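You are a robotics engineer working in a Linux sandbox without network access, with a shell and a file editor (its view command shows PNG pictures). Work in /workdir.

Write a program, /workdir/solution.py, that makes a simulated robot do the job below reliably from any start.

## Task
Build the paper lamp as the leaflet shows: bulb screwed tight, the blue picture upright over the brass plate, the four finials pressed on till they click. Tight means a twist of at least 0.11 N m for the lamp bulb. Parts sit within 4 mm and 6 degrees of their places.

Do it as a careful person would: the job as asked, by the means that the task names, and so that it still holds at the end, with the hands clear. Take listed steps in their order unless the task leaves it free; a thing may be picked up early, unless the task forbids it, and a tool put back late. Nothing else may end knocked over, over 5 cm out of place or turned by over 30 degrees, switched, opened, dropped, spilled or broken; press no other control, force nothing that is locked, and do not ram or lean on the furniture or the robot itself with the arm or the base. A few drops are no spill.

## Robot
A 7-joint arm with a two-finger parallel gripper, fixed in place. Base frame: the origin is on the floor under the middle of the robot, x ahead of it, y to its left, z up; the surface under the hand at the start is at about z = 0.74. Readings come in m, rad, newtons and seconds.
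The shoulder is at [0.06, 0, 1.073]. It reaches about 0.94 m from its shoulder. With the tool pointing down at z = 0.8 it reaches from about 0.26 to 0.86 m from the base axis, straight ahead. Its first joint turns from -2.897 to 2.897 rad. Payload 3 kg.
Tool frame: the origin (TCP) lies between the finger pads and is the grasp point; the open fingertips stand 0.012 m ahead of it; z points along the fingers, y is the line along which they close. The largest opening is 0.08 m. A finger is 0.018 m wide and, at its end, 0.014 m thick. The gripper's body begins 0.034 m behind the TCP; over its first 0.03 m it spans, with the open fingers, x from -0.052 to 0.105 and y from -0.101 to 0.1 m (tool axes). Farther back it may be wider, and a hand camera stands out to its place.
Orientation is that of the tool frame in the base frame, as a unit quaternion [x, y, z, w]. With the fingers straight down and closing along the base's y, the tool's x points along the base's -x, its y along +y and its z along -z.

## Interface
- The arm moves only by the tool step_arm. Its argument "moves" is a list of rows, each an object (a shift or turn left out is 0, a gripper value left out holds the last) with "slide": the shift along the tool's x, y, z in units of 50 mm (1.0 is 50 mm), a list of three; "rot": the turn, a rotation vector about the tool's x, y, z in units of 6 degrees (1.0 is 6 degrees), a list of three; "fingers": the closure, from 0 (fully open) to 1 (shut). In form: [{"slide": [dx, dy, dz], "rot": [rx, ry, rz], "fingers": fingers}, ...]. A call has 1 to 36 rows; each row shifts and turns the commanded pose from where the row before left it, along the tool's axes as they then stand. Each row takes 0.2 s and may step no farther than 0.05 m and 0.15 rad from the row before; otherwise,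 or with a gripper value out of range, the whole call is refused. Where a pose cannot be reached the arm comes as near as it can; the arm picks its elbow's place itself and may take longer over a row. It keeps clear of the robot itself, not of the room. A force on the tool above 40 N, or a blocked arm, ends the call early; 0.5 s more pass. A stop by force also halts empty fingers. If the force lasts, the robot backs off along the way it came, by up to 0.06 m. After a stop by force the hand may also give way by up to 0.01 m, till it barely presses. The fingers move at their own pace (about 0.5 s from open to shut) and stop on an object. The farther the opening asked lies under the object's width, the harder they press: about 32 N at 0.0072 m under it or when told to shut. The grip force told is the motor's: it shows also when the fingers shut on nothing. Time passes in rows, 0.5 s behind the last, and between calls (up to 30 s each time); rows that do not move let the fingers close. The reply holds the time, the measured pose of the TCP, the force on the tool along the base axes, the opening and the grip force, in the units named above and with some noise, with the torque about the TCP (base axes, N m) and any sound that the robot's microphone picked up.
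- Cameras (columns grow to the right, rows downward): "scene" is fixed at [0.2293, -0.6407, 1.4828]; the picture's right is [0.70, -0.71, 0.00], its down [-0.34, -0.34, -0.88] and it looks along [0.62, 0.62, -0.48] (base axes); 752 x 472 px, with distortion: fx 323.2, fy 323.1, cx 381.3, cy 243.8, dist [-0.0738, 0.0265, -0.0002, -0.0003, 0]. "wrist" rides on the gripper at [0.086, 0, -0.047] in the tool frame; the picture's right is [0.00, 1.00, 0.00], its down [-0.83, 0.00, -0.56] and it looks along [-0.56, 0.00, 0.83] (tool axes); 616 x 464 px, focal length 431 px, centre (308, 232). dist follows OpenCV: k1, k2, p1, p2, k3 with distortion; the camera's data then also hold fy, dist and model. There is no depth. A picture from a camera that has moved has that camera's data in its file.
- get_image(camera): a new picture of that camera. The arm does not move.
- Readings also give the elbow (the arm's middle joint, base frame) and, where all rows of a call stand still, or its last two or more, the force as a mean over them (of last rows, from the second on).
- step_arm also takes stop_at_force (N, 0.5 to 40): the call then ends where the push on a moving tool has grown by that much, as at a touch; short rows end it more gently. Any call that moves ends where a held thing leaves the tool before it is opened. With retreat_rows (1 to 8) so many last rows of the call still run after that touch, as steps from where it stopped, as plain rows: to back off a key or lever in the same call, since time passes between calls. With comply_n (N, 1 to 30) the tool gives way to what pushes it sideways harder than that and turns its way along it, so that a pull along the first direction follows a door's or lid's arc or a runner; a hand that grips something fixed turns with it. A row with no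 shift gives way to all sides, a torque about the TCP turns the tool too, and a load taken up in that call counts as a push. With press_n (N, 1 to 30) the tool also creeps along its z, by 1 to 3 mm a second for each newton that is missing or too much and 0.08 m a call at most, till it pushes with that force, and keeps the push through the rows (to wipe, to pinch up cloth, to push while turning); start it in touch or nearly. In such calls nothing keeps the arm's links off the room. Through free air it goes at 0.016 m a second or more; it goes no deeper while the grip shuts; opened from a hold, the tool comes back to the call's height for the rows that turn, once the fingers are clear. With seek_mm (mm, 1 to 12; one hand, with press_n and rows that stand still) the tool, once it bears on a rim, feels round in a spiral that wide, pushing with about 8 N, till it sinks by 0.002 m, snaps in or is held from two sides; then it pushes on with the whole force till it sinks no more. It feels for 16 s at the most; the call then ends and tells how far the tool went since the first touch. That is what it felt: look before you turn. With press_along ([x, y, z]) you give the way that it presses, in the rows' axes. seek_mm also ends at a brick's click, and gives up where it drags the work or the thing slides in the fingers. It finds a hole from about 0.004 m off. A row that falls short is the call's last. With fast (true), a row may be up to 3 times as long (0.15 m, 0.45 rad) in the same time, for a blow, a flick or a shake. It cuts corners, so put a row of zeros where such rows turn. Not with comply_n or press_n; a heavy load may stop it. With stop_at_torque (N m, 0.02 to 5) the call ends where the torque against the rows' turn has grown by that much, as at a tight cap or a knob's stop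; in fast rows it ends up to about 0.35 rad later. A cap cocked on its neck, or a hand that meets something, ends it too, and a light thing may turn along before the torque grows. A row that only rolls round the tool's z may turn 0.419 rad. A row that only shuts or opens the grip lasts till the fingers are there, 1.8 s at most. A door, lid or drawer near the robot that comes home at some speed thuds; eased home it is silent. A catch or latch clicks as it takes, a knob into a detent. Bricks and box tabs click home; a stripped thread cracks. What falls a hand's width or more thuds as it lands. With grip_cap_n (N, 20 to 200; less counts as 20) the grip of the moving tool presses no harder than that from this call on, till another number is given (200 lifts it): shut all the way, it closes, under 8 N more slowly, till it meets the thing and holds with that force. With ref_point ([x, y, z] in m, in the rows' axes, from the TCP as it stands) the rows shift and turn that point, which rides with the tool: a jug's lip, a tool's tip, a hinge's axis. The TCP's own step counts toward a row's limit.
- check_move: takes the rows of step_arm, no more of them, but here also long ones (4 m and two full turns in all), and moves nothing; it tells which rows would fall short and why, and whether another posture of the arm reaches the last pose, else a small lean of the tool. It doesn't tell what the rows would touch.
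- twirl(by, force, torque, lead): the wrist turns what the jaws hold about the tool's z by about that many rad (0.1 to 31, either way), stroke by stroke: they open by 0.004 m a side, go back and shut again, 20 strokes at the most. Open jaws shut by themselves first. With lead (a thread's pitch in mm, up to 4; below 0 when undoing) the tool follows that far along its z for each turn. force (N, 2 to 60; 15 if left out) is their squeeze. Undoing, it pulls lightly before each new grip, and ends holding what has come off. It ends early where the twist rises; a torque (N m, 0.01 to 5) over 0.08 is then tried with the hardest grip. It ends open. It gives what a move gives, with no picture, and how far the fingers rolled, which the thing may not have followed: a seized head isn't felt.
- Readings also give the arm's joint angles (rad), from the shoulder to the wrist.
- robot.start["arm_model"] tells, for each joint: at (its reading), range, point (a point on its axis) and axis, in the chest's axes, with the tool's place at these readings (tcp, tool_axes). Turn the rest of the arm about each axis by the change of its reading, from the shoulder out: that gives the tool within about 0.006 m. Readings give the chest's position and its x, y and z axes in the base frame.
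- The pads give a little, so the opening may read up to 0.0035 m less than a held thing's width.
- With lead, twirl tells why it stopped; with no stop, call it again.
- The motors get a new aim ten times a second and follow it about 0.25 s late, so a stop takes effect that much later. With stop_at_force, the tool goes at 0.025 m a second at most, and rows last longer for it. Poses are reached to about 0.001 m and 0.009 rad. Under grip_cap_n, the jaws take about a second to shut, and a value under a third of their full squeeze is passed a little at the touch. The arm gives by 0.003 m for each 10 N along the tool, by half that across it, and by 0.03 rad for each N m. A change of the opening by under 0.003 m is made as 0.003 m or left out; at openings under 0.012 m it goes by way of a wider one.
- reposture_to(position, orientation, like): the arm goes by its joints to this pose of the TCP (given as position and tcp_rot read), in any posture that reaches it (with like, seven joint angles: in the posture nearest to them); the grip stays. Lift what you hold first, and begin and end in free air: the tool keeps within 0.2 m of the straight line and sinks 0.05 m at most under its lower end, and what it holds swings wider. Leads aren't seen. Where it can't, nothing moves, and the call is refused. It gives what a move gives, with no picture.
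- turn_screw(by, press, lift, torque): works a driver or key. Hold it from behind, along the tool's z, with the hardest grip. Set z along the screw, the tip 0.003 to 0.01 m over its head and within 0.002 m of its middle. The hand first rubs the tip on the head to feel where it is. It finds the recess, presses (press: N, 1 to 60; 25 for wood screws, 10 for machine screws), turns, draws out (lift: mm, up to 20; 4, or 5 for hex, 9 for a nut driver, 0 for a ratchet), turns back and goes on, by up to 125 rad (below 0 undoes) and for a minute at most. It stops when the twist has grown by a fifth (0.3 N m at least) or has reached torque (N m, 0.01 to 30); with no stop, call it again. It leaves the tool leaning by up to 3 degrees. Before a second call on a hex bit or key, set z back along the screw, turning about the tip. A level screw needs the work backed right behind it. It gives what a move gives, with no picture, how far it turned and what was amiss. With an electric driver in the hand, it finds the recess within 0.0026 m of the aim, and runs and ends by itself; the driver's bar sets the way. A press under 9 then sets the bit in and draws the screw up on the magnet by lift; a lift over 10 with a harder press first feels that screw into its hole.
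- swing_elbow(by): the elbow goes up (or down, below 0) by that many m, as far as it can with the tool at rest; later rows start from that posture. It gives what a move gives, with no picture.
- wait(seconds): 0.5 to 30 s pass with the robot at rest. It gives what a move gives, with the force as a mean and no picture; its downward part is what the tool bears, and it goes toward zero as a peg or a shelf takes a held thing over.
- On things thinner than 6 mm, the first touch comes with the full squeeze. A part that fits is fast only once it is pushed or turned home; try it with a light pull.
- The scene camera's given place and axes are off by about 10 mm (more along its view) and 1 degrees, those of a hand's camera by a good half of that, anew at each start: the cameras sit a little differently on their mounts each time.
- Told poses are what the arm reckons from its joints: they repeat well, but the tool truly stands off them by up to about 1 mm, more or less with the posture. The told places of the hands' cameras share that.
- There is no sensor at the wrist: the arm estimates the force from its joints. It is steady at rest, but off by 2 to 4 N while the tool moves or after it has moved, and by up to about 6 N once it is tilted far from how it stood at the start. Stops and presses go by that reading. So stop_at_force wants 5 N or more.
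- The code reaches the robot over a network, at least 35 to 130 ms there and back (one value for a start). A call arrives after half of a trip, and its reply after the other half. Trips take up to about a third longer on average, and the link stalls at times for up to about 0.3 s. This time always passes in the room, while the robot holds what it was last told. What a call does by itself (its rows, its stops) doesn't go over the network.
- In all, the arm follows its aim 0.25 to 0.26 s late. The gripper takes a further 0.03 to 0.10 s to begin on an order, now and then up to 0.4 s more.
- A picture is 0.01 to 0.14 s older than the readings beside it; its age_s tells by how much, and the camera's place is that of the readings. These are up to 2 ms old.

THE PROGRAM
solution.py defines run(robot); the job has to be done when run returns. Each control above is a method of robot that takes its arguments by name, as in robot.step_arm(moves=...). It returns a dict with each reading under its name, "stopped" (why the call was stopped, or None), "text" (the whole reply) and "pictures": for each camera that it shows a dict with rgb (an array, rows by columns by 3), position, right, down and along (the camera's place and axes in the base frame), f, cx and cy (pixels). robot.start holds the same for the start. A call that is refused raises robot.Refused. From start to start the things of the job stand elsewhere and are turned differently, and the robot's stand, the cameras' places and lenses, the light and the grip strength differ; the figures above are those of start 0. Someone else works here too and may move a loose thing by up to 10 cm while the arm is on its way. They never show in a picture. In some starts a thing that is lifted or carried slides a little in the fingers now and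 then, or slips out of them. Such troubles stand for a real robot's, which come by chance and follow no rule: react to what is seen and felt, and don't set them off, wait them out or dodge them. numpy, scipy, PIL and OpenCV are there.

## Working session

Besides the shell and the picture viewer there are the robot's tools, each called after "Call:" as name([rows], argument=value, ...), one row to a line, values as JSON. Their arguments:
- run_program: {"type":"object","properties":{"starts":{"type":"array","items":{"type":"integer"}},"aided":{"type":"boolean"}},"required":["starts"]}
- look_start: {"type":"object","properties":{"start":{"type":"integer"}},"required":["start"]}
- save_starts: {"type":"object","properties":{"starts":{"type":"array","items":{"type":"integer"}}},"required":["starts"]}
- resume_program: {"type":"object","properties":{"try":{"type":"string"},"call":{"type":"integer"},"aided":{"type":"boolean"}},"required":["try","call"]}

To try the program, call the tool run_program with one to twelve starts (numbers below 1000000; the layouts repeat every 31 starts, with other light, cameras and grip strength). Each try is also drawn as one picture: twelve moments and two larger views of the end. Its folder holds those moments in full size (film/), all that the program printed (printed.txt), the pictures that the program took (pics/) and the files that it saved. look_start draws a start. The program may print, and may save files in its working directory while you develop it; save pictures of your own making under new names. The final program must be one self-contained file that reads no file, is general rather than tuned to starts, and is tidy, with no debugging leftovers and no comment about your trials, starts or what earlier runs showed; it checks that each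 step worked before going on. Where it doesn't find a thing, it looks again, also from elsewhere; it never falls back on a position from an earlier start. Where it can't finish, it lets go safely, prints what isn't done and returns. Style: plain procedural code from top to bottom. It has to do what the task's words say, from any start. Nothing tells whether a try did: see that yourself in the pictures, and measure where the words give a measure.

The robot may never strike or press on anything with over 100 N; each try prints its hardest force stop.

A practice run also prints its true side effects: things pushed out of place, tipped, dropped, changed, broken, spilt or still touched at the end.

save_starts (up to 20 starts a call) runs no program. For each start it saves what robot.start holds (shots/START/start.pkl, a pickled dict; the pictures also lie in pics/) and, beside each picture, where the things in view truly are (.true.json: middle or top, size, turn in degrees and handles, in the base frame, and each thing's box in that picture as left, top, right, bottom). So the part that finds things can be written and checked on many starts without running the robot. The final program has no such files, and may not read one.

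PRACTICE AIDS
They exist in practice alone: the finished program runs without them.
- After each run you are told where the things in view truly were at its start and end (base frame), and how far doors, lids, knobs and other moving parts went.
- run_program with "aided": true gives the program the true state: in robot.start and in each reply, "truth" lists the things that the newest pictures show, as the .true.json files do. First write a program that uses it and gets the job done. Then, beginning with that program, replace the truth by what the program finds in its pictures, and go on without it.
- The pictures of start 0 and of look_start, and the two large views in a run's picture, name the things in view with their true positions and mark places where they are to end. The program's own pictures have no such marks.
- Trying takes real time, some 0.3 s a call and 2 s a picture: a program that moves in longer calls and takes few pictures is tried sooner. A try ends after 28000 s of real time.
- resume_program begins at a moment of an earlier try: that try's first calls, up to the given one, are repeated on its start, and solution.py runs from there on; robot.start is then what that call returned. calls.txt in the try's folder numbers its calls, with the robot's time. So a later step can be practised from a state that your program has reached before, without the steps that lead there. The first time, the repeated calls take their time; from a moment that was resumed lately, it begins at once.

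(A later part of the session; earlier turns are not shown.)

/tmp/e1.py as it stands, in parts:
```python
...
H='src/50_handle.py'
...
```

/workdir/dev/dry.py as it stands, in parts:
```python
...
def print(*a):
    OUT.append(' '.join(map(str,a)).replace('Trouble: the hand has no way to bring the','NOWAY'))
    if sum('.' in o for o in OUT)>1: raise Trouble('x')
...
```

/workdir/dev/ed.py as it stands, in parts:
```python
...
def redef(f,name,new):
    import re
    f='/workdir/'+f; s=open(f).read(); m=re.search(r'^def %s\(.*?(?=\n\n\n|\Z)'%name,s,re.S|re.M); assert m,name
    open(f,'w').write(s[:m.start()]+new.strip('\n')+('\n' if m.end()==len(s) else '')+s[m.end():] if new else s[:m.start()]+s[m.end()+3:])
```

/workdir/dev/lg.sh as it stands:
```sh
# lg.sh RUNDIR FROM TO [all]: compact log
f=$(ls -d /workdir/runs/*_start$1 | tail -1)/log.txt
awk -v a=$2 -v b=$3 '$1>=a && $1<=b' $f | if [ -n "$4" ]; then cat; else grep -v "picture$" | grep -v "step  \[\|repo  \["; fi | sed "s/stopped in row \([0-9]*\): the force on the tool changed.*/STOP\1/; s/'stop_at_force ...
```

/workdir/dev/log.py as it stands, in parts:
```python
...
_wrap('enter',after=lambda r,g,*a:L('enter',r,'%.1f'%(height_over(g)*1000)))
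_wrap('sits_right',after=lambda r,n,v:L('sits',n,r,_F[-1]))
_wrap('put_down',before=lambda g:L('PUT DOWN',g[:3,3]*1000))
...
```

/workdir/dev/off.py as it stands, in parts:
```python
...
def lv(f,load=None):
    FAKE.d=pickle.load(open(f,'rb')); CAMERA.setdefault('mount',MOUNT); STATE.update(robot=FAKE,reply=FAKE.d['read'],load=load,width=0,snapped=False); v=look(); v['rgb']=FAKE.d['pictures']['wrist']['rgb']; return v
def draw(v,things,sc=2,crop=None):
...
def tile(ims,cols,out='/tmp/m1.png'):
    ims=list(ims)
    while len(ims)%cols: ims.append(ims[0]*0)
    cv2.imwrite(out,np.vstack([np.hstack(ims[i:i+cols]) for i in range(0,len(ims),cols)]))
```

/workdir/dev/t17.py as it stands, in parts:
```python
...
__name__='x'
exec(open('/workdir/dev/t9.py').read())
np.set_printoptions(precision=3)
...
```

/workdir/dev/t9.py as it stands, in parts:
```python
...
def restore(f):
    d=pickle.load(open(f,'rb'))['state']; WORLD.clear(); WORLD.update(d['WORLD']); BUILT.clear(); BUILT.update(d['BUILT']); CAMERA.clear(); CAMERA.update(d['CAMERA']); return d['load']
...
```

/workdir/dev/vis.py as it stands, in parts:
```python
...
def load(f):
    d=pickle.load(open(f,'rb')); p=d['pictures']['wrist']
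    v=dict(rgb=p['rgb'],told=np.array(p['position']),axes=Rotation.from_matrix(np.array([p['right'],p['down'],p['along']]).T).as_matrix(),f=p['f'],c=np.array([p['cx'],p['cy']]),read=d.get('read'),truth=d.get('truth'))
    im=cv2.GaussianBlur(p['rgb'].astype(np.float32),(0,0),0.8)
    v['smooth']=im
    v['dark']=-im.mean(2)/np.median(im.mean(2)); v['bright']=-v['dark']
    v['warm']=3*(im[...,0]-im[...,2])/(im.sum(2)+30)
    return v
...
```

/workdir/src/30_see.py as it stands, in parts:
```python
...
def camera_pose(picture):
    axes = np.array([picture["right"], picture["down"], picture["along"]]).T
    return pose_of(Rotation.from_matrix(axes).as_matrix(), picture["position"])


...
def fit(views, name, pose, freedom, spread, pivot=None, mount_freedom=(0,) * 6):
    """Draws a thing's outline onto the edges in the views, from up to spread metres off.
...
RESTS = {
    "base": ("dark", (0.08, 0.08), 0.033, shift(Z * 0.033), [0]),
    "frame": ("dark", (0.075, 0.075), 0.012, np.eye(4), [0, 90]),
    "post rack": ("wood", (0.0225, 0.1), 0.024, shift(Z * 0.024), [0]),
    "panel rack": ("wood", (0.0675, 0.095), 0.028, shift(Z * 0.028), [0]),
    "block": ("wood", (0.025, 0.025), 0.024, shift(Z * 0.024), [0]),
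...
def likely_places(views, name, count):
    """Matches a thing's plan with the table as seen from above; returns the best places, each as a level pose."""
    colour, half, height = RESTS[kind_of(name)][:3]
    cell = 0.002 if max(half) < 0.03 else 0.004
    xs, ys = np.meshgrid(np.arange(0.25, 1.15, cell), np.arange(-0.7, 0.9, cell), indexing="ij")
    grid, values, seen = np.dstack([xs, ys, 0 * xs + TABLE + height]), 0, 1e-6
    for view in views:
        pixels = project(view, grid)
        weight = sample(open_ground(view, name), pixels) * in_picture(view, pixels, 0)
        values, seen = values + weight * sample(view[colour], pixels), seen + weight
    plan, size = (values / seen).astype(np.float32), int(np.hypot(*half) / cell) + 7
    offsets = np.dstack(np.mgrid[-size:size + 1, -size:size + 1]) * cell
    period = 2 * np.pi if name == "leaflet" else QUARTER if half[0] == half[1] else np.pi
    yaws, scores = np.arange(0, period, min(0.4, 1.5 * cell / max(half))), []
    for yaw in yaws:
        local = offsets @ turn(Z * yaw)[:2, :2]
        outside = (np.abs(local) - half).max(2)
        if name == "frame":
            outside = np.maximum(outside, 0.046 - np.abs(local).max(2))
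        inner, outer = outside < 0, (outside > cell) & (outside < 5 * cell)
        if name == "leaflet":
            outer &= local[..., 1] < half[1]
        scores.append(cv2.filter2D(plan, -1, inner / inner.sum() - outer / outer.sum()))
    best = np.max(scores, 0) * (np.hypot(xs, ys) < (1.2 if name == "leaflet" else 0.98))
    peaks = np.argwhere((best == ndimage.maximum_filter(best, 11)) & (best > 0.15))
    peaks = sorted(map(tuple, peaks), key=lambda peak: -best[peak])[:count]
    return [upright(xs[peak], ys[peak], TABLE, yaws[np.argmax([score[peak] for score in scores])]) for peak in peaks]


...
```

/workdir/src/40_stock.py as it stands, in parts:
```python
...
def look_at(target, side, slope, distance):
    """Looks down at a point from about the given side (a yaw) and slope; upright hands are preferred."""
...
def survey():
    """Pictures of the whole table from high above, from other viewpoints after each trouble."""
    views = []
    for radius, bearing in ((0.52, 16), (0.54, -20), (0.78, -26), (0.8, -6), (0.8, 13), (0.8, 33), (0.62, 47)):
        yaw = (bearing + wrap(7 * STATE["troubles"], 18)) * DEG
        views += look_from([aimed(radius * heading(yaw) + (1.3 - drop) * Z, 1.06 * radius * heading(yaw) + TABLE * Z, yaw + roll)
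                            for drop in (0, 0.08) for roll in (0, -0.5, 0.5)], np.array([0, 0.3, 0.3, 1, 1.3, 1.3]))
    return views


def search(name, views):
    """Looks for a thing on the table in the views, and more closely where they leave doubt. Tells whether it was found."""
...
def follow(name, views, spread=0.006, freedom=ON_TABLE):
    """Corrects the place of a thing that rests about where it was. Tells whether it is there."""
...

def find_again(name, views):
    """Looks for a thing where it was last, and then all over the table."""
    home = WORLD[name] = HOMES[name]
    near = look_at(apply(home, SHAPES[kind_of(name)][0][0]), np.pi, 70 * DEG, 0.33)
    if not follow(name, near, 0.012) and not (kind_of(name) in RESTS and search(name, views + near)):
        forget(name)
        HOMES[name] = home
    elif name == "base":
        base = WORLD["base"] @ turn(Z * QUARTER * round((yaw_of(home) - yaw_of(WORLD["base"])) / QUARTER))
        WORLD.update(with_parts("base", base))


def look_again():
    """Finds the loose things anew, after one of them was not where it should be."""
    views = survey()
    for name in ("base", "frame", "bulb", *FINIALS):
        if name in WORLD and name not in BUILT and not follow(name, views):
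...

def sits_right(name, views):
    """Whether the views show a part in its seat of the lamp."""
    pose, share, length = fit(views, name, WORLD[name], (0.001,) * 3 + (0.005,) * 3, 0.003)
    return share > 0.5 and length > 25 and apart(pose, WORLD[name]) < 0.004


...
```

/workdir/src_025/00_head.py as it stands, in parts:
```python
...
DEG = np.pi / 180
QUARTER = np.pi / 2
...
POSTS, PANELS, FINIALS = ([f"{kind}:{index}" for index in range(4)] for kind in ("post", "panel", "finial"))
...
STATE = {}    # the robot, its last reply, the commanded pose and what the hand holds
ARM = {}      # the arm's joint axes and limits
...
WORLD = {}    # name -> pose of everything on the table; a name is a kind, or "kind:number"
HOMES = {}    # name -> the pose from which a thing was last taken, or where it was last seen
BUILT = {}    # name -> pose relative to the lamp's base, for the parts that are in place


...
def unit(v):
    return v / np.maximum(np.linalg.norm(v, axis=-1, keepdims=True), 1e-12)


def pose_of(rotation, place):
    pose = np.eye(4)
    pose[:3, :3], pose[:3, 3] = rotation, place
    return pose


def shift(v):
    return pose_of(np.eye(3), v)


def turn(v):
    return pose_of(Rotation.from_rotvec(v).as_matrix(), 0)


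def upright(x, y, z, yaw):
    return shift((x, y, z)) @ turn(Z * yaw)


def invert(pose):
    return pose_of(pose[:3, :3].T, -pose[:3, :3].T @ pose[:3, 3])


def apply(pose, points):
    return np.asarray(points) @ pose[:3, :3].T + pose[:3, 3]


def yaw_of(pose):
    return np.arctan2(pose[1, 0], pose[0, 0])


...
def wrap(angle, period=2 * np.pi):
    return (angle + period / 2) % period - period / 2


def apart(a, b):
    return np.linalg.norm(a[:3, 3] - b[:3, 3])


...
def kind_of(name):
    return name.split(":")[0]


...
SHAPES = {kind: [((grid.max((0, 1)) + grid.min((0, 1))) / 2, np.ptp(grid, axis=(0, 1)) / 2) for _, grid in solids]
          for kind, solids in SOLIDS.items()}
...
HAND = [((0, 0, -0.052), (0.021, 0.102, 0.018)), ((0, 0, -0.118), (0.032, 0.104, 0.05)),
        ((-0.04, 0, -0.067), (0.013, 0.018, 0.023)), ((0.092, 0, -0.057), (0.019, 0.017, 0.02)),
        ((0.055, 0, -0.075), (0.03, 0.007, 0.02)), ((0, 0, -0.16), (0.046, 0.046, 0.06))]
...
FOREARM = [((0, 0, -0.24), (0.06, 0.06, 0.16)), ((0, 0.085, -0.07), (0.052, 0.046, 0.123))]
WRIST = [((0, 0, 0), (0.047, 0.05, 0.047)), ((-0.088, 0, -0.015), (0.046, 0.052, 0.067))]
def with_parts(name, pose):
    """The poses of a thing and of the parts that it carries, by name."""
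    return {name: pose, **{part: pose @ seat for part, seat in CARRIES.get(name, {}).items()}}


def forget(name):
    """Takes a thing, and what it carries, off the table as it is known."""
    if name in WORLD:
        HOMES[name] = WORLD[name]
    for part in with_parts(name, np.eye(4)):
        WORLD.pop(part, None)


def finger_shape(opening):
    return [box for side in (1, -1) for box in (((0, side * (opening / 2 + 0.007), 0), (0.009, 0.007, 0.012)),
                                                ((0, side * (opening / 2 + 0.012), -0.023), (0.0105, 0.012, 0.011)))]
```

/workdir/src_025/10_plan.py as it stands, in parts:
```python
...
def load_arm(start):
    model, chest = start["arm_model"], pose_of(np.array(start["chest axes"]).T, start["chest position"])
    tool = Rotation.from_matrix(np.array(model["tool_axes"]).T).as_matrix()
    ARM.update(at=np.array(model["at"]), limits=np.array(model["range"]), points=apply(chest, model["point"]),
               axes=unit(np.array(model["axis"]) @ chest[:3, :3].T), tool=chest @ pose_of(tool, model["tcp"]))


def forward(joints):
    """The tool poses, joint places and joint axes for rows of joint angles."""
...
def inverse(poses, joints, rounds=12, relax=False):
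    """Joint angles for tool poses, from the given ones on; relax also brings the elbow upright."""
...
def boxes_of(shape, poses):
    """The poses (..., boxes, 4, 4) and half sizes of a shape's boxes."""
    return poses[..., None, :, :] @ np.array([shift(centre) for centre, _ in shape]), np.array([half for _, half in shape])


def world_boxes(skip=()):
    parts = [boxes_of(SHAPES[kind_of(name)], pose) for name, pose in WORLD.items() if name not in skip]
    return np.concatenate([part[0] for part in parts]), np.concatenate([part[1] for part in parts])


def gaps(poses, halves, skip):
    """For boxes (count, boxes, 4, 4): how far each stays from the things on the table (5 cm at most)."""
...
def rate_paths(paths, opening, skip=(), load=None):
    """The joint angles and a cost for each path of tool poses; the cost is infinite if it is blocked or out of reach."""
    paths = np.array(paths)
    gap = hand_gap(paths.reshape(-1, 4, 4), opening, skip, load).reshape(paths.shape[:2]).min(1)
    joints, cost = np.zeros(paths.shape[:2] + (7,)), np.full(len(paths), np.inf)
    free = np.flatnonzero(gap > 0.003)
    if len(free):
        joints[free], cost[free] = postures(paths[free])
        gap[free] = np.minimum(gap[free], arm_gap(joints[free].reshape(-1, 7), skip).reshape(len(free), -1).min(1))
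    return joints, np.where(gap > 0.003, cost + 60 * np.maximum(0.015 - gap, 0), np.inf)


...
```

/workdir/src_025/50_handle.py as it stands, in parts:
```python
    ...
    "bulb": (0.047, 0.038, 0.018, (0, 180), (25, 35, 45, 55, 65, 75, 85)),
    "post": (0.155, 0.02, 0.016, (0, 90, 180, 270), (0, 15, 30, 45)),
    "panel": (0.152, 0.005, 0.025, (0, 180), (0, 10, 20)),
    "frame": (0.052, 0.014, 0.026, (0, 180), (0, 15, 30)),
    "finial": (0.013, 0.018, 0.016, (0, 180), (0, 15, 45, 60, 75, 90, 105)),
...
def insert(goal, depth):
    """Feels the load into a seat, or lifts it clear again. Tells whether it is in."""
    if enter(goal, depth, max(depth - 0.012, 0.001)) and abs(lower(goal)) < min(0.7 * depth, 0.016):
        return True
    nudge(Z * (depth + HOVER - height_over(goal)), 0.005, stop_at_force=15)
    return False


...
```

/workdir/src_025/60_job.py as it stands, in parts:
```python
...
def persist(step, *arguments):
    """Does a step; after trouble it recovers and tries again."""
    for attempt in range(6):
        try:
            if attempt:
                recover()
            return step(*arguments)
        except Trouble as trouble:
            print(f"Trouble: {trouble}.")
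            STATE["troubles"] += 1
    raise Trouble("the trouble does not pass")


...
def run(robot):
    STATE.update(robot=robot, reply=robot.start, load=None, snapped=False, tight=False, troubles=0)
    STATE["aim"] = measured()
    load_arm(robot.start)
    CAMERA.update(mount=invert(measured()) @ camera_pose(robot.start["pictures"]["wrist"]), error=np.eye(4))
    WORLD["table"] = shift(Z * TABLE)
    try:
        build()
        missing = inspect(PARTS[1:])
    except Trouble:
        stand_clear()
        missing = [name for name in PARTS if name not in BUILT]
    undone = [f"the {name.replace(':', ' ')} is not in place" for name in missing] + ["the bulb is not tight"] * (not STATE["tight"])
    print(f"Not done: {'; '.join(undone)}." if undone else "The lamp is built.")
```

```bash
cd /workdir && python3 - <<'E'
import sys
sys.path.insert(0,'/workdir/dev'); from ed import *
sub('src/30_see.py','(np.hypot(xs, ys) < (1.2 if name == "leaflet" else 0.98))','(np.hypot(xs, ys) < 1.07)')
E
grep -n "did not get hold" runs/025_start235/log.txt; t=$(grep "did not get hold" runs/025_start235/log.txt | head -1 | awk '{print int($1)}'); bash dev/lg.sh 235 $((t-25)) $((t+75)) all | grep -v "picture$" | cut -c1-150 | head -60
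```

```text
500: 820.6 PRINT Trouble: the fingers did not get hold of the finial.
 795.5 enter True 1.7
 795.5 #424 step {saf: 6} [649.8 277.6 960.6] F [1. 1. 2.] g 17.2 ['STOP5
 797.1 lower rest 1.2
 797.1 #425 step {'press_n': 20} [650.3 277.7 959. ] F [ 1. 2. 20.] g 17.2 ['heard: snap']
 799.9 #426 step [650.2 277.7 958.9] F [2. 1. 1.] g 34.4 
 801.8 #427 step [641.3 334.9 966.9] F [1. 0. 1.] g 34.4 
 803.1 TAKE finial:0 at [ 411.7 -165.2 749. ] lean 15 skew 0 w 34
 803.1 #428 step [641.4 334.8 966.9] F [1. 0. 1.] g 34.4 
 805.0 #429 step [ 641.1 334.4 1040.6] F [ 1. -1. -2.] g 34.4 
 806.5 #430 repo [ 637. 1.7 1048.2] F [ 3. -0. -0.] g 34.4 
 808.6 #431 repo [ 445.3 -163.8 1039.9] F [ 1. -2. 1.] g 34.4 
 810.6 #432 step [ 446.2 -163.4 823.8] F [ 3. -0. 0.] g 34.4 
 814.1 follow finial:0 True [(0.99, 178)] e-t [-0.16 -0.11 -0.01] dyaw -95.5 tilt 90.0 true 90
 814.1 #435 step [ 436.2 -162.7 789.8] F [ 3. -1. 2.] g 34.4 
 815.2 #436 step {saf: 10} [ 427.1 -163.1 756.3] F [ 1. -1. 2.] g 34.4 
 817.4 #437 step [ 427.2 -163.1 756.4] F [ 1. -1. 2.] g 0.0 
 818.4 #438 step [ 427.2 -163.1 756.4] F [ 1. -1. 2.] g 34.0 
 819.4 #439 step [ 444.9 -161.7 823.7] F [ 1. -1. 0.] g 34.0 
 820.6 PRINT Trouble: the fingers did not get hold of the finial.
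 820.6 #440 repo [ 470.7 99.7 1210.7] F [-0. 2. -0.] g 34.0 
 826.6 #443 repo [ 457.4 -204.6 1210.6] F [1. 2. 0.] g 34.0 
 829.8 #446 repo [ 643.8 -372.2 1209.7] F [-0. 1. -1.] g 34.0 
 833.3 #449 repo [ 752.6 -131.7 1210. ] F [0. 1. 1.] g 34.0 
 836.3 #452 repo [ 754.5 117.5 1208.8] F [0. 0. 0.] g 34.0 
 840.0 #455 repo [ 668.9 368.7 1209. ] F [1. 0. 3.] g 34.0 
 843.5 #458 repo [ 426.7 396.7 1210.6] F [-1. -0. 3.] g 34.0 
 847.5 follow base True [(0.72, 2925)] 
 847.5 follow finial:0 False [(0.0, 0)] 
 847.5 follow finial:1 True [(0.98, 147)] 
 847.5 follow finial:3 True [(1.0, 147)] 
 847.5 #461 repo [ 387.1 -162.4 992.1] F [ 3. -0. 2.] g 34.0 
 853.8 follow finial:0 False [(0.0, 0)] e-t [-5.16 52.89 -0.01] dyaw -110.5 tilt 90.0 true 90
 853.8 search finial:0 True [(0.98, 261), (0.98, 261), (0.98, 261)] [ 448.83 -212.3 749. ]
 853.8 TAKE finial:0 at [ 448.83 -212.3 749. ] lean 0 skew 0 w 34
 853.8 #464 step [ 387.3 -162.2 992.1] F [ 3. -0. 2.] g 34.0 
 857.2 #465 repo [ 437. -216.5 823.5] F [ 1. -1. 2.] g 34.0 
 860.4 follow finial:0 True [(0.9, 170)] e-t [ 0.18 0.4 -0. ] dyaw -81.2 tilt 90.0 true 90
 860.4 #468 step [ 435.9 -214.8 788.5] F [ 3. -0. 1.] g 34.0 
 861.5 #469 step {saf: 10} [ 436.8 -215. 754.2] F [ 2. -0. 3.] g 34.0 
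 863.7 #470 step [ 436.7 -215. 754. ] F [ 2. -0. 3.] g 16.4 
 864.8 #471 step [ 436.3 -214.8 793.7] F [ 1. -1. -0.] g 16.4 
 866.4 #472 step [ 436.1 -214.1 979.5] F [ 4. -1. -0.] g 16.4 
 868.4 #473 repo [ 443.2 -103.9 979.9] F [ 1. -1. 0.] g 16.4 
 869.8 #474 repo [453.8 10.6 980.2] F [ 1. -1. 2.] g 16.4 
 871.2 #475 repo [474.3 110.5 979.9] F [-1. -2. 2.] g 16.4 
 872.6 #476 repo [ 503.9 181.2 1000.1] F [-2. -0. 3.] g 16.4 
 875.5 load finial:0 [(0.8, 118), (0.74, 88), (0.25, 22), (0.11, 7), (0.1, 7), (0.79, 116)] change [-0.45 0.05 -0.1 ] [-0. 0. 0.] e-t [-0. 0. 0.55] dy
 875.5 follow base True [(0.67, 390)] e-t [ 0.72 -0.86 0.17] dyaw 0.5 tilt 0.0 true 0
 875.5 #479 step {saf: 8} [504.2 181.1 985. ] F [-3. 0. 3.] g 16.4 
 877.1 #480 step [503.8 181. 982.8] F [-3. 1. 3.] g 16.4 
 878.0 #481 step [502.9 181.4 980.8] F [-3. 1. 3.] g 16.4 
 878.8 #482 step [502.9 181.2 979.4] F [-3. 1. 4.] g 16.4 
 879.5 #483 step {saf: 5} [503.4 182.3 959.9] F [-2. -1. 5.] g 16.4 ['STOP21
 884.7 enter True 1.8
 884.7 #484 step {saf: 6} [503.4 182.3 959.9] F [-3. -1. 5.] g 16.4 ['STOP4
 886.0 lower rest 1.8
 886.0 #485 step {'press_n': 20} [503.9 182.5 958.5] F [-4. -0. 20.] g 16.4 ['heard: snap']
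 888.6 #486 step [503.8 182.5 958.5] F [-2. -0. 4.] g 34.4 
 890.5 #487 step [488.5 123.7 953.2] F [-1. -1. 4.] g 34.4 
 892.1 TAKE finial:3 at [521.09 -61.93 749. ] lean 0 skew 0 w 34
```

```bash
cd /workdir && python3 - <<'E'
import sys
sys.path.insert(0,'/workdir/dev'); from ed import *
sub('src/50_handle.py','"post": (0.155,','"post": (0.152,')
sub('src/50_handle.py','"panel": (0.152,','"panel": (0.143,')
sub('src/50_handle.py','"frame": (0.052,','"frame": (0.048,')
sub('src/40_stock.py','wrap(7 * STATE["troubles"], 18)','wrap(7 * STATE["attempt"], 18)')
sub('src/40_stock.py','from other viewpoints after each trouble','from other viewpoints at each new attempt')
sub('src/60_job.py','''    for attempt in range(6):
        try:
            if attempt:
''','''    for attempt in range(6):
        STATE["attempt"] = attempt
        try:
            if attempt:
''')
sub('src/60_job.py','''            STATE["troubles"] += 1
''','')
sub('src/60_job.py','tight=False, troubles=0)','tight=False, attempt=0)')
sub('src/10_plan.py','''    return joints, np.where(gap > 0.003, cost + 60 * np.maximum(0.015 - gap, 0), np.inf)
''','''    cost += 60 * np.maximum(0.015 - gap, 0) + 0.2 * STATE["attempt"] * DICE.random(len(paths))
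    return joints, np.where(gap > 0.003, cost, np.inf)
''')
sub('src/00_head.py','''BUILT = {} ''','''DICE = np.random.default_rng(0)     # varies the plan when a step is tried again
BUILT = {} ''')
s=open('src/00_head.py').read(); a='DICE = np.random.default_rng(0)     # varies the plan when a step is tried again\n'
s=s.replace(a,''); s=s.replace("for the parts that are in place\n","for the parts that are in place\n"+a); open('src/00_head.py','w').write(s)
redef('src/40_stock.py','find_again','''
def find_again(name, views):
    """Looks for a thing where it was last, and then all over the table."""
    home = WORLD[name] = HOMES[name]
    near = look_at(apply(home, SHAPES[kind_of(name)][0][0]), np.pi, 70 * DEG, 0.33)
    if kind_of(name) in RESTS:
        found = follow(name, near, 0.012) or search(name, views + near)
    else:
        found = sits_right(name, views + near)
    if not found:
        forget(name)
        HOMES[name] = home
    elif name == "base":
        base = WORLD["base"] @ turn(Z * QUARTER * round((yaw_of(home) - yaw_of(WORLD["base"])) / QUARTER))
        WORLD.update(with_parts("base", base))
''')
sub('src/40_stock.py','Whether the views show a part in its seat of the lamp.','Whether the views show a part in its seat of the lamp, or in its rack.')
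E
sed -i 's/troubles=0/attempt=0/' dev/dry.py; sed -i "s/width=0,snapped=False/width=0,snapped=False,attempt=0/" dev/off.py
cat > dev/t19.py <<'E'
# refind test: rack parts after a slip
__name__='x'
exec(open('/workdir/dev/t9.py').read())
for run,t0,name in (('025_start219',552,'panel:2'),('025_start223',428,None),('024_start186',283,None)):
    L=[l.split() for l in open(f'runs/{run}/log.txt')]
    ns=[int(l[1][1:]) for l in L if len(l)==3 and l[2]=='picture' and float(l[0])>t0][:8]
    fs=[f'runs/{run}/v%03d.pkl'%n for n in ns]; restore(fs[-1]); H=pickle.load(open(fs[-1],'rb'))['state']['HOMES']
    name=name or [l for l in L if len(l)>2 and l[1]=='TAKE' and float(l[0])<t0][-1][2]
    views=[lv(f) for f in fs]; WORLD[name]=H[name]
    for vs in (views,views[-1:]):
        r=fit(vs,name,WORLD[name],(0.001,)*3+(0.005,)*3,0.003); print(run,name,r[1:],apart(r[0],WORLD[name]))
    for other in [n for n in WORLD if kind_of(n)==kind_of(name) and n not in BUILT and n!=name]:
        r=fit(views,other,WORLD[other],(0.001,)*3+(0.005,)*3,0.003); print('   other',other,r[1:],apart(r[0],WORLD[other]))
E
python3 dev/t19.py
```

```text
025_start219 panel:2 (np.float64(0.08054227900948462), np.float64(28.497120677782593)) 0.0002083965769624641
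025_start219 panel:2 (np.float64(0.13806986429411836), np.float64(18.99002882450291)) 0.00014141926928678766
   other panel:0 (np.float64(0.45551369590321544), np.float64(136.66507168953567)) 0.000977225750409007
   other panel:3 (np.float64(0.9565422015752857), np.float64(536.483430695452)) 0.0025948995520760267
025_start223 post:1 (np.float64(0.9611107793709807), np.float64(681.6362681355364)) 0.001091549582702466
025_start223 post:1 (np.float64(0.9699773587713438), np.float64(228.79362730900272)) 0.0008258468070943557
024_start186 post:2 (np.float64(0.9068054834667016), np.float64(655.0509384800275)) 0.0009269114327055369
024_start186 post:2 (np.float64(0.9849549494301061), np.float64(245.60388274379613)) 0.0006561783424617837
   other post:0 (np.float64(0.9338766972917628), np.float64(787.2526138402668)) 0.00035251952525443785
   other post:1 (np.float64(0.8880990690832525), np.float64(668.7505621699795)) 0.00032863203888480736
   other post:3 (np.float64(0.9225316563721142), np.float64(895.9465031352112)) 0.0003304713611918802
```

```bash
cd /workdir && sed -i 's/(0.001,)\*3+(0.005,)\*3,0.003)/(0.001,)*3+(0.015,)*3,0.005)/g' dev/t19.py && python3 dev/t19.py | head -5; python3 - <<'E'
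import pickle,numpy as np
np.set_printoptions(precision=3,suppress=True)
for s in (17,21):
    W=pickle.load(open(f'/workdir/dev/stock/{s}.pk','rb'))['WORLD']
    for k,p in W.items():
        if k[:5] not in('post:','table'): print(s,k,p[:3,3],'%.0f'%np.degrees(np.arctan2(p[1,0],p[0,0])), p[:3,2] if k=='bulb' else '', (p[:3,3]+0.047*p[:3,2]) if k=='bulb' else '')
E
ls shots/17/pics shots/21/pics
```

```text
025_start219 panel:2 (np.float64(0.09819609415555225), np.float64(34.767813900552085)) 0.0001120397062561345
025_start219 panel:2 (np.float64(0.11910372863330555), np.float64(15.69435518386941)) 0.0001351619749108114
   other panel:0 (np.float64(0.9977885869477892), np.float64(306.4285427487196)) 0.0007846215519415532
   other panel:3 (np.float64(0.9499308797068493), np.float64(535.2393802901852)) 0.0012461998842323149
025_start223 post:1 (np.float64(0.9615789907259662), np.float64(681.8001915201946)) 0.001090823980990646
17 base [0.77  0.196 0.773] 102  
17 leaflet [0.912 0.133 0.743] -93  
17 frame [0.613 0.455 0.74 ] 62  
17 panel rack [ 0.69  -0.12   0.768] -90  
17 panel:0 [ 0.615 -0.12   0.746] -90  
17 panel:1 [ 0.665 -0.12   0.746] -90  
17 panel:2 [ 0.715 -0.12   0.746] -90  
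17 panel:3 [ 0.765 -0.12   0.746] -90  
17 post rack [0.75  0.441 0.763] 180  
17 block [0.529 0.    0.764] -0  
17 bulb [ 0.917 -0.14   0.747] -147 [-0.807 -0.531  0.259] [ 0.879 -0.165  0.759]
17 finial:0 [0.627 0.048 0.749] -81  
17 finial:1 [ 0.72  -0.041  0.749] -123  
17 finial:2 [0.773 0.013 0.749] 152  
17 finial:3 [0.466 0.415 0.749] -65  
21 base [ 0.831 -0.027  0.773] -102  
21 leaflet [0.948 0.099 0.742] -89  
21 frame [0.629 0.412 0.74 ] 158  
21 panel rack [ 0.736 -0.22   0.769] -90  
21 panel:0 [ 0.661 -0.22   0.747] -90  
21 panel:1 [ 0.711 -0.22   0.747] -90  
21 panel:2 [ 0.761 -0.22   0.747] -90  
21 panel:3 [ 0.811 -0.22   0.747] -90  
21 post rack [0.801 0.34  0.762] 180  
21 block [ 0.579 -0.099  0.764] -0  
21 bulb [ 0.956 -0.167  0.747] -155 [-0.875 -0.408  0.259] [ 0.914 -0.186  0.759]
21 finial:0 [0.745 0.16  0.749] 162  
21 finial:1 [0.842 0.107 0.749] -135  
21 finial:2 [ 0.613 -0.185  0.749] 10  
21 finial:3 [0.573 0.257 0.749] -43  
shots/17/pics:
000_scene.json
000_scene.png
000_scene.true.json
000_wrist.json
000_wrist.png
000_wrist.true.json

shots/21/pics:
000_scene.json
000_scene.png
000_scene.true.json
000_wrist.json
000_wrist.png
000_wrist.true.json
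```

```bash
cd /workdir && python3 - <<'E'
import sys
sys.path.insert(0,'/workdir/dev'); from ed import *
sub('src/40_stock.py','def sits_right(name, views):','def sits_right(name, views, play=0.005):')
sub('src/40_stock.py','(0.001,) * 3 + (0.005,) * 3, 0.003)','(0.001,) * 3 + (play,) * 3, 0.002 + 0.2 * play)')
sub('src/40_stock.py','found = sits_right(name, views + near)','found = sits_right(name, views + near, 0.015)')
E
sed -i "s/_wrap('sits_right',after=lambda r,n,v:/_wrap('sits_right',after=lambda r,n,v,*a:/" dev/log.py
cat src/*.py dev/log.py > solution.py; python3 -c "
import cv2,numpy as np
a=[cv2.imread(f'/workdir/shots/{s}/pics/000_scene.png')[100:400,250:700] for s in (17,21)]
cv2.imwrite('/tmp/m2.png',cv2.resize(np.hstack(a),None,fx=1.7,fy=1.7,interpolation=cv2.INTER_CUBIC))"
```

```text
(no output)
```

View /tmp/m2.png

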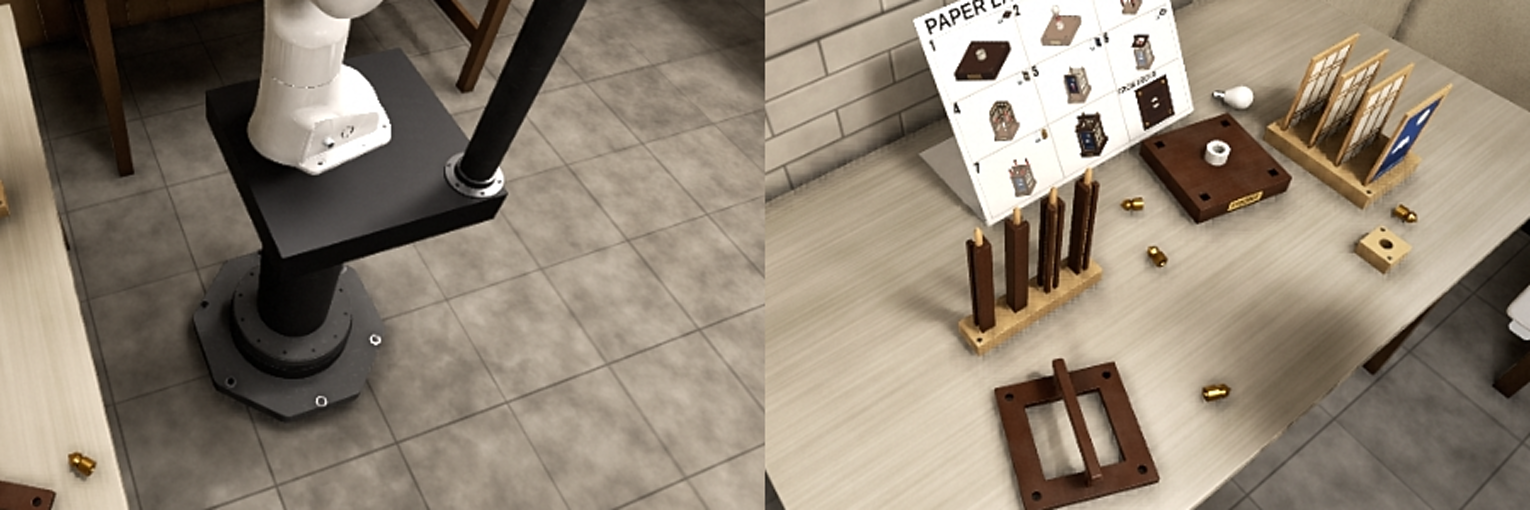

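```bash
cd /workdir && cat > dev/t20.py <<'E'
__name__='x'
exec(open('/workdir/dev/off.py').read())
import json
ims=[]
for s in map(int,sys.argv[1:]):
    st=pickle.load(open(f'shots/{s}/start.pkl','rb')); load_arm(st); STATE['reply']=st; q=np.array(st['joint angles'])
    T,P,A=forward(q[None]); T=T[0]
    if not ims: print(apply(invert(T),P[0][4:]), np.linalg.norm(P[0][3]-P[0][1]),np.linalg.norm(P[0][5]-P[0][3]))
    p=st['pictures']['scene']; cam=camera_pose(p); K=np.array([[p['f'],0,p['cx']],[0,p.get('fy',p['f']),p['cy']],[0,0,1]]); D=np.array(p.get('dist',[0]*5),float)
    pr=lambda x:cv2.projectPoints(apply(invert(cam),x).reshape(-1,3),np.zeros(3),np.zeros(3),K,D)[0][:,0]
    c=pr(apply(T,[[0,0,-0.12]]))[0]; d=np.linalg.norm(cam[:3,3]-T[:3,3]); 
    if len(sys.argv)>8:
        print(s,c.round(),round(d,2),round(p['f']/d),p['rgb'].shape,unit(apply(invert(T),cam[:3,3])).round(2)); continue
    h=int(0.2*p['f']/d); sc=250/h
    im=cv2.warpAffine(np.ascontiguousarray(p['rgb'][:,:,::-1]),np.array([[sc,0,250-sc*c[0]],[0,sc,250-sc*c[1]]]),(500,500),flags=cv2.INTER_CUBIC); raw=im.copy()
    link=lambda al:pose_of(np.c_[np.cross(A[0][5],al),A[0][5],al],P[0][5])
    for shape,F,col in((HAND,T,(0,0,255)),(WRIST,link(A[0][6]),(0,255,0)),(FOREARM,link(A[0][4]),(255,0,0))):
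        for ce,ha in shape:
            x=np.array([(a,b,e) for a in(-1,1) for b in(-1,1) for e in(-1,1)])*ha+ce; u=((pr(apply(F,x))-c)*sc+250).astype(int)
            for i in range(8):
                for k in(1,2,4):
                    if i&k: cv2.line(im,tuple(map(int,u[i])),tuple(map(int,u[i^k])),col,1)
    ims+=[raw,im]
if ims: tile(ims[::2]+ims[1::2],len(ims)//2)
E
python3 dev/t20.py $(seq 0 30) | awk '$0!~/nan/' | head -40
```

```text
[[ 0.0762 -0.044  -0.207 ]
 [ 0.0762 -0.044  -0.207 ]
 [-0.      0.     -0.1   ]] 0.3266344141234878 0.39275368871596866
0 [203. 223.] 1.0 323 (472, 752, 3) [ 0.21 -0.86 -0.47]
[[ 0.0462 -0.0749 -0.2069]
 [ 0.0462 -0.0749 -0.2069]
 [ 0.     -0.0001 -0.1   ]] 0.32660465363610314 0.3928228862986473
1 [382. 131.] 0.31 1018 (472, 752, 3) [-0.2   0.62 -0.76]
[[ 0.0811 -0.0343 -0.207 ]
 [ 0.0811 -0.0343 -0.207 ]
 [ 0.      0.     -0.1   ]] 0.32655034826933604 0.39271687002215727
2 [430.  61.] 0.63 542 (472, 752, 3) [ 0.01  0.77 -0.64]
[[ 0.0868 -0.0152 -0.207 ]
 [ 0.0868 -0.0152 -0.207 ]
 [ 0.     -0.     -0.1   ]] 0.326607851212106 0.3927532304131947
3 [387.  28.] 0.73 522 (472, 752, 3) [ 0.06  0.78 -0.62]
[[ 0.0565 -0.0676 -0.207 ]
 [ 0.0565 -0.0676 -0.207 ]
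 [ 0.0001 -0.     -0.1   ]] 0.3266194644283851 0.3927062642739481
4 [ 6. 95.] 0.94 424 (472, 752, 3) [-0.02 -0.95 -0.32]
[[ 0.0847 -0.024  -0.207 ]
 [ 0.0847 -0.024  -0.207 ]
 [-0.     -0.     -0.1   ]] 0.32661497113483917 0.392743809626581
5 [761. 298.] 0.68 423 (472, 752, 3) [ 0.09  0.78 -0.62]
[[ 0.0841 -0.0259 -0.207 ]
 [ 0.0841 -0.0259 -0.207 ]
 [-0.      0.     -0.1   ]] 0.326586732291315 0.3927989434812675
6 [514. 217.] 0.91 303 (472, 752, 3) [ 0.38 -0.81 -0.44]
[[ 0.0344 -0.081  -0.207 ]
 [ 0.0344 -0.081  -0.207 ]
 [-0.      0.0001 -0.1   ]] 0.3266360207790957 0.39277226225893297
7 [660. 155.] 0.45 791 (472, 752, 3) [-0.44  0.65 -0.62]
[[ 0.0617 -0.0627 -0.207 ]
 [ 0.0617 -0.0627 -0.207 ]
 [ 0.      0.     -0.1   ]] 0.32656952843795106 0.3927898929453253
8 [615. 487.] 0.45 652 (472, 752, 3) [-0.09  0.41 -0.91]
[[ 0.0725 -0.0499 -0.207 ]
 [ 0.0725 -0.0499 -0.207 ]
 [-0.     -0.0001 -0.1   ]] 0.32660023052903014 0.3927852084791381
9 [349. 122.] 1.03 346 (472, 752, 3) [ 0.25 -0.9  -0.37]
```

```bash
cd /workdir && python3 dev/t20.py $(seq 0 30) | grep "(472" | awk '{print}' | cut -c1-80 | sed -n '11,31p'; python3 dev/t20.py 1 7 0 > /dev/null
```

```text
10 [453.  78.] 0.88 368 (472, 752, 3) [ 0.05  0.84 -0.53]
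11 [285. 214.] 0.94 349 (472, 752, 3) [ 0.16 -0.85 -0.5 ]
12 [330.  15.] 0.83 452 (472, 752, 3) [-0.01  0.94 -0.33]
13 [262.  66.] 0.52 616 (472, 752, 3) [ 0.12 -0.86 -0.49]
14 [155.  23.] 0.87 364 (472, 752, 3) [ 0.13  0.85 -0.51]
15 [298.  18.] 0.62 594 (472, 752, 3) [ 0.12  0.89 -0.43]
16 [540.  46.] 0.6 572 (472, 752, 3) [ 0.01  0.9  -0.44]
17 [204.  67.] 0.82 455 (472, 752, 3) [ 0.13  0.81 -0.57]
18 [544.  41.] 0.33 1161 (472, 752, 3) [-0.46  0.49 -0.74]
19 [747. 249.] 0.99 278 (472, 752, 3) [ 0.05  0.88 -0.47]
20 [580.  79.] 0.66 572 (472, 752, 3) [-0.01  0.83 -0.56]
21 [757. 227.] 0.72 548 (472, 752, 3) [-0.01  0.76 -0.64]
22 [309.  45.] 0.68 533 (472, 752, 3) [ 0.19  0.91 -0.37]
23 [397. 132.] 0.54 674 (472, 752, 3) [ 0.1   0.68 -0.72]
24 [591.  99.] 0.34 1077 (472, 752, 3) [-0.44  0.51 -0.74]
25 [694.  69.] 0.6 557 (472, 752, 3) [ 0.08  0.89 -0.44]
26 [756. 223.] 0.89 357 (472, 752, 3) [ 0.06  0.88 -0.48]
27 [343.  39.] 0.78 459 (472, 752, 3) [ 0.11  0.83 -0.55]
28 [483.   9.] 0.53 714 (472, 752, 3) [ 0.06  0.88 -0.48]
29 [231.  48.] 0.75 397 (472, 752, 3) [ 0.11  0.86 -0.51]
30 [175.  83.] 0.81 517 (472, 752, 3) [ 0.04 -0.87 -0.5 ]
```

View /tmp/m1.png

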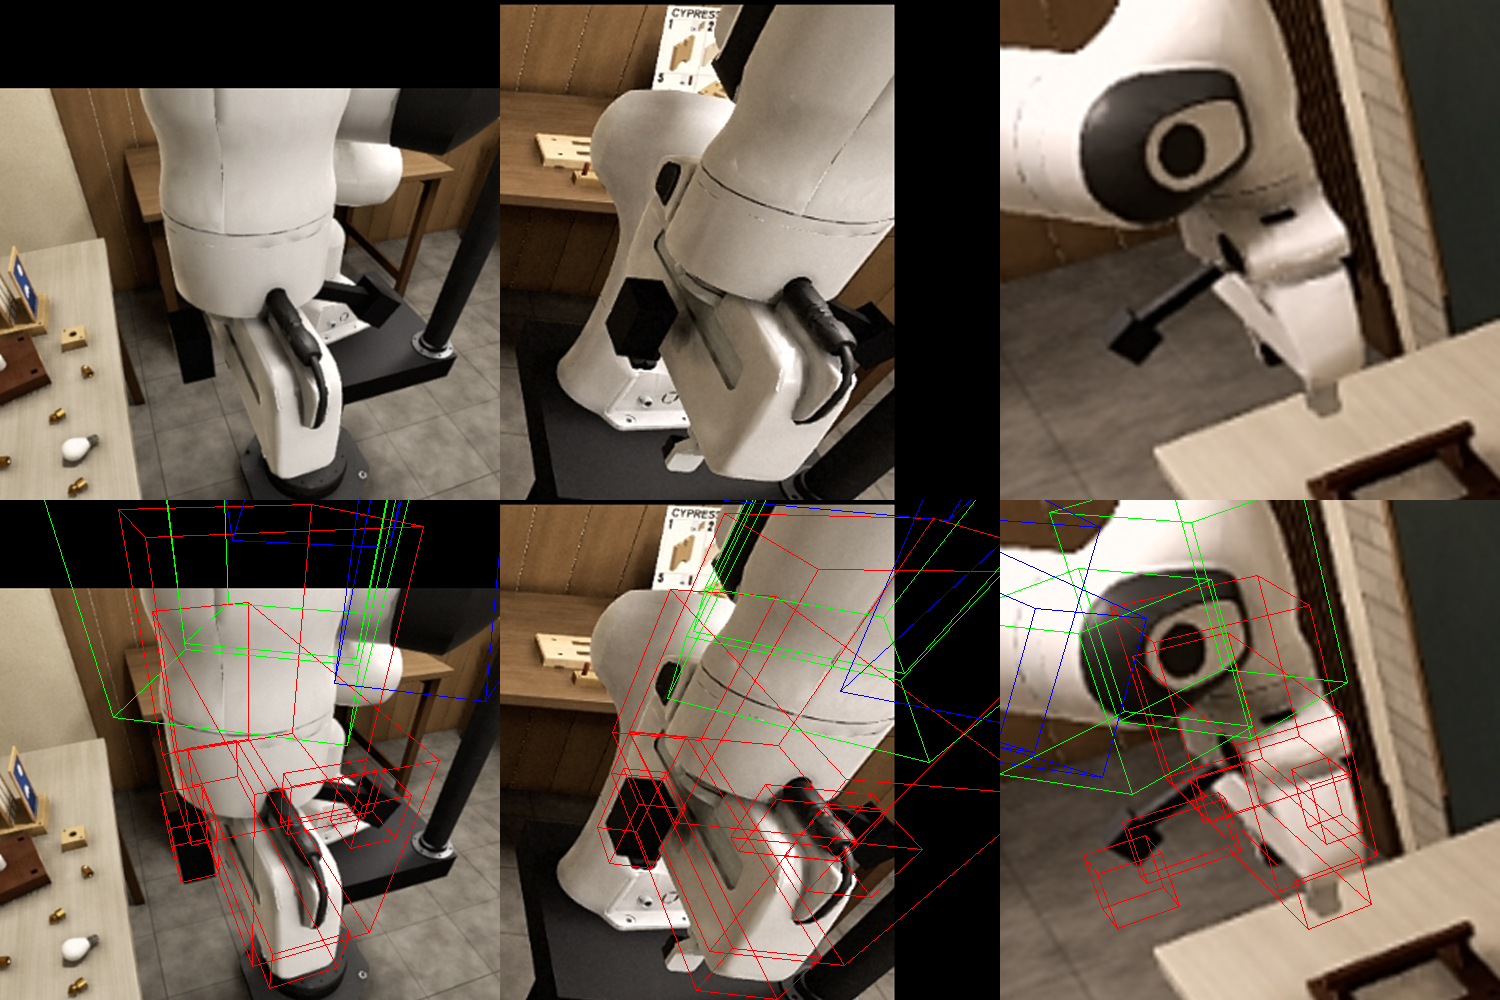

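```bash
cd /workdir && cat > dev/t21.py <<'E'
# best achievable clearance for the far bulb with a realistic arm model
__name__='x'
exec(open('/workdir/dev/off.py').read())
np.set_printoptions(precision=3)
s=int(sys.argv[1]); drop=sys.argv[2:]
d=pickle.load(open(f'dev/stock/{s}.pk','rb')); load_arm(d['start']); WORLD.update(d['WORLD'])
B=WORLD['bulb']; G=apply(B,Z*0.047); AX=B[:3,2]
skip=['bulb','base',*FINIALS,*drop]
H=[((0, 0, -0.052), (0.021, 0.102, 0.018)), ((0, 0, -0.085), (0.03, 0.097, 0.017)),((0,-0.06,-0.125),(0.025,0.03,0.024)),((0,0.07,-0.105),(0.01,0.03,0.018)),
   ((-0.04, 0, -0.067), (0.013, 0.018, 0.023)), ((0.092, 0, -0.057), (0.019, 0.017, 0.02)),((0.055, 0, -0.075), (0.03, 0.007, 0.02))]
S5=[((0,0.03,0),0.055),((0,0.08,0),0.052),((0,0,-0.22),0.06),((0,0,-0.28),0.06),((0,0,-0.34),0.06),((0,0.05,-0.18),0.042),((0,0.08,-0.13),0.035),((0,0.09,-0.08),0.038),((0,0.09,-0.04),0.042)]
S6=[((0,0,0),0.05),((-0.044,0,0),0.05),((-0.088,0,-0.037),0.046),((-0.088,0,0),0.046),((-0.088,0,0.035),0.046),((-0.088,0,0.07),0.046)]
fixed,sizes=world_boxes(skip)
def sd(P):
    l=np.einsum('bji,...bj->...bi',fixed[:,:3,:3],P[...,None,:]-fixed[:,:3,3]); q=np.abs(l)-sizes
    return (np.linalg.norm(np.maximum(q,0),axis=-1)+np.minimum(q.max(-1),0)).min(-1)
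def ev(q):
    T,P,A=forward(q); out=[]
    for S,al in((S5,A[:,4]),(S6,A[:,6])):
        R=np.stack([np.cross(A[:,5],al),A[:,5],al],2); c=np.array([x for x,_ in S]); out.append((sd(P[:,None,5]+c@R.transpose(0,2,1))-[r for _,r in S]).min(1))
    g=gaps(*boxes_of(finger_shape(0.048)+H,T),skip); out+=[g[:,:4].min(1)*3,g[:,4:].min(1)]
    return np.array(out),T
rng=np.random.default_rng(0); lo,hi=ARM['limits'].T; lo=lo+0.08; hi=hi-0.08; lo[3]=0.56
def tools(p):  # yaw, lean, spin, x, z
    return np.array([upright(*G,a)@turn(Y*(np.pi-b))@turn(Z*c)@shift((x,0,-z)) for a,b,c,x,z in p[:,:5]])
def score(p):
    T=tools(p); q=np.clip(p[:,5:],lo,hi); q,e=inverse(T,q,14); q[:,6]=(lo[6]+hi[6])/2+wrap(q[:,6]-(lo[6]+hi[6])/2); p[:,5:]=q
    o,T=ev(q); sk=np.abs(T[:,:3,1]@AX)
    return o.min(0)-3*e-0.1*np.maximum(np.maximum(lo-q,q-hi),0).sum(1)-0.1*np.maximum(sk-0.67,0),o,sk
L=np.r_[-1.5,0.2,-4,-0.004,-0.003,lo]; U=np.r_[1.5,1.4,4,0.004,0.008,hi]
for rep in range(2):
    p=rng.uniform(L,U,(3000,12)); p[:,5]=np.arctan2(G[1],G[0])+rng.normal(0,0.2,3000); p[:,6]=1.3; p[:,8]=0.9; p[:,7]*=0.6
    for it in range(30):
        sc,o,sk=score(p); i=np.argsort(-sc)[:100]; b=(sc[i[0]],o[:,i[0]],sk[i[0]],p[i[0]].copy())
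        p=np.vstack([p[i],np.clip(p[rng.choice(i,600)]+rng.normal(0,1,(600,12))*(U-L)*0.06*0.88**it,L,U)])
    print(s,drop,'best %.4f'%b[0],b[1],'skew %.0f'%(np.arcsin(b[2])/DEG),'yaw,lean,spin',b[3][:3]/DEG,b[3][3:5],'q',b[3][5:])
E
export OMP_NUM_THREADS=1 OPENBLAS_NUM_THREADS=1; (python3 dev/t21.py 17 > /tmp/a0.txt 2>&1 & (python3 dev/t21.py 21; python3 dev/t21.py 21 panel:3) > /tmp/a1.txt 2>&1; wait); cat /tmp/a0.txt /tmp/a1.txt
```

```text
17 [] best 0.0015 [0.002 0.001 0.03  0.002] skew 18 yaw,lean,spin [27.162 13.74  14.073] [0.004 0.008] q [ 0.001  1.512 -0.749  0.561  1.015  1.078 -0.708]
17 [] best 0.0011 [0.001 0.001 0.031 0.002] skew 18 yaw,lean,spin [26.191 14.024 12.989] [0.003 0.008] q [ 0.019  1.529 -0.825  0.561  1.099  1.088 -0.721]
21 [] best 0.0060 [0.031 0.006 0.006 0.006] skew 42 yaw,lean,spin [-40.773  32.123 150.579] [0.001 0.008] q [ 0.038  1.572 -0.673  0.56   0.421  0.64  -3.06 ]
21 [] best 0.0063 [0.032 0.006 0.006 0.006] skew 42 yaw,lean,spin [ -40.672   32.758 -209.522] [0.002 0.008] q [ 0.056  1.583 -0.726  0.567  0.483  0.632 -3.075]
21 ['panel:3'] best 0.0112 [0.036 0.011 0.011 0.017] skew 42 yaw,lean,spin [-36.065  31.51  156.507] [0.001 0.008] q [ 0.124  1.643 -0.985  0.585  0.905  0.67  -3.193]
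21 ['panel:3'] best 0.0121 [0.046 0.012 0.012 0.012] skew 42 yaw,lean,spin [ -32.035   38.223 -200.649] [0.003 0.008] q [ 0.225  1.641 -1.01   0.755  1.066  0.482 -3.32 ]
```

```bash
cd /workdir && sed -i 's/lo\[3\]=0.56/lo[3]=float(os.environ.get("EL",0.72))/; s/^L=np.r_.*/L=np.r_[-1.5,0.1,-4,-0.007,-0.003,lo]; U=np.r_[1.5,1.4,4,0.007,float(os.environ.get("OZ",0.012)),hi]/; s/^np.set_printoptions(precision=3)/np.set_printoptions(precision=3); import os/; s/range(2):/range(3):/' dev/t21.py
export OMP_NUM_THREADS=1 OPENBLAS_NUM_THREADS=1; ( (python3 dev/t21.py 17; EL=0.6 python3 dev/t21.py 17) > /tmp/a0.txt 2>&1 & (python3 dev/t21.py 21; EL=0.6 python3 dev/t21.py 21) > /tmp/a1.txt 2>&1; wait); cat /tmp/a0.txt /tmp/a1.txt
```

```text
17 [] best 0.0055 [0.007 0.006 0.023 0.027] skew 42 yaw,lean,spin [  33.468   16.643 -128.133] [-0.007  0.012] q [ 0.104  1.493 -0.918  0.72   1.288  1.097 -3.422]
17 [] best 0.0056 [0.006 0.006 0.026 0.028] skew 42 yaw,lean,spin [ 32.133  15.327 229.074] [-0.007  0.012] q [-0.02   1.389 -0.517  0.72   0.829  0.986 -3.364]
17 [] best 0.0056 [0.006 0.006 0.026 0.028] skew 42 yaw,lean,spin [ 31.779  15.468 229.183] [-0.007  0.012] q [ 0.015  1.409 -0.614  0.72   0.937  1.008 -3.378]
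17 [] best 0.0077 [0.008 0.008 0.03  0.028] skew 42 yaw,lean,spin [  31.994   13.575 -131.934] [-0.007  0.012] q [ 0.102  1.607 -1.185  0.6    1.484  1.21  -3.394]
17 [] best 0.0077 [0.008 0.008 0.032 0.028] skew 41 yaw,lean,spin [ 29.507  12.673 224.151] [-0.007  0.012] q [ 0.036  1.504 -0.822  0.6    1.083  1.111 -3.38 ]
17 [] best 0.0077 [0.008 0.008 0.032 0.028] skew 42 yaw,lean,spin [ 30.739  12.815 226.04 ] [-0.007  0.012] q [ 0.008  1.479 -0.714  0.6    0.973  1.088 -3.356]
21 [] best 0.0106 [0.032 0.011 0.011 0.011] skew 39 yaw,lean,spin [-42.597  37.1   142.934] [0.006 0.012] q [ 0.05   1.481 -0.543  0.722  0.13   0.494 -3.02 ]
21 [] best 0.0109 [0.033 0.011 0.012 0.011] skew 39 yaw,lean,spin [-42.217  37.492 143.078] [0.007 0.012] q [ 0.06   1.489 -0.568  0.72   0.166  0.488 -3.034]
21 [] best 0.0109 [0.034 0.011 0.012 0.011] skew 39 yaw,lean,spin [-42.207  37.47  142.609] [0.007 0.012] q [ 0.068  1.494 -0.588  0.72   0.198  0.489 -3.055]
21 [] best 0.0116 [0.037 0.012 0.012 0.012] skew 40 yaw,lean,spin [-43.817  34.003 143.596] [0.004 0.012] q [ 0.071  1.56  -0.707  0.604  0.399  0.621 -3.094]
21 [] best 0.0125 [0.036 0.013 0.013 0.012] skew 40 yaw,lean,spin [-43.861  34.646 143.209] [0.005 0.012] q [ 0.064  1.557 -0.686  0.6    0.357  0.611 -3.079]
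21 [] best 0.0132 [0.038 0.013 0.013 0.013] skew 39 yaw,lean,spin [-43.635  35.83  142.797] [0.007 0.012] q [ 0.086  1.58  -0.761  0.599  0.438  0.599 -3.1  ]
```

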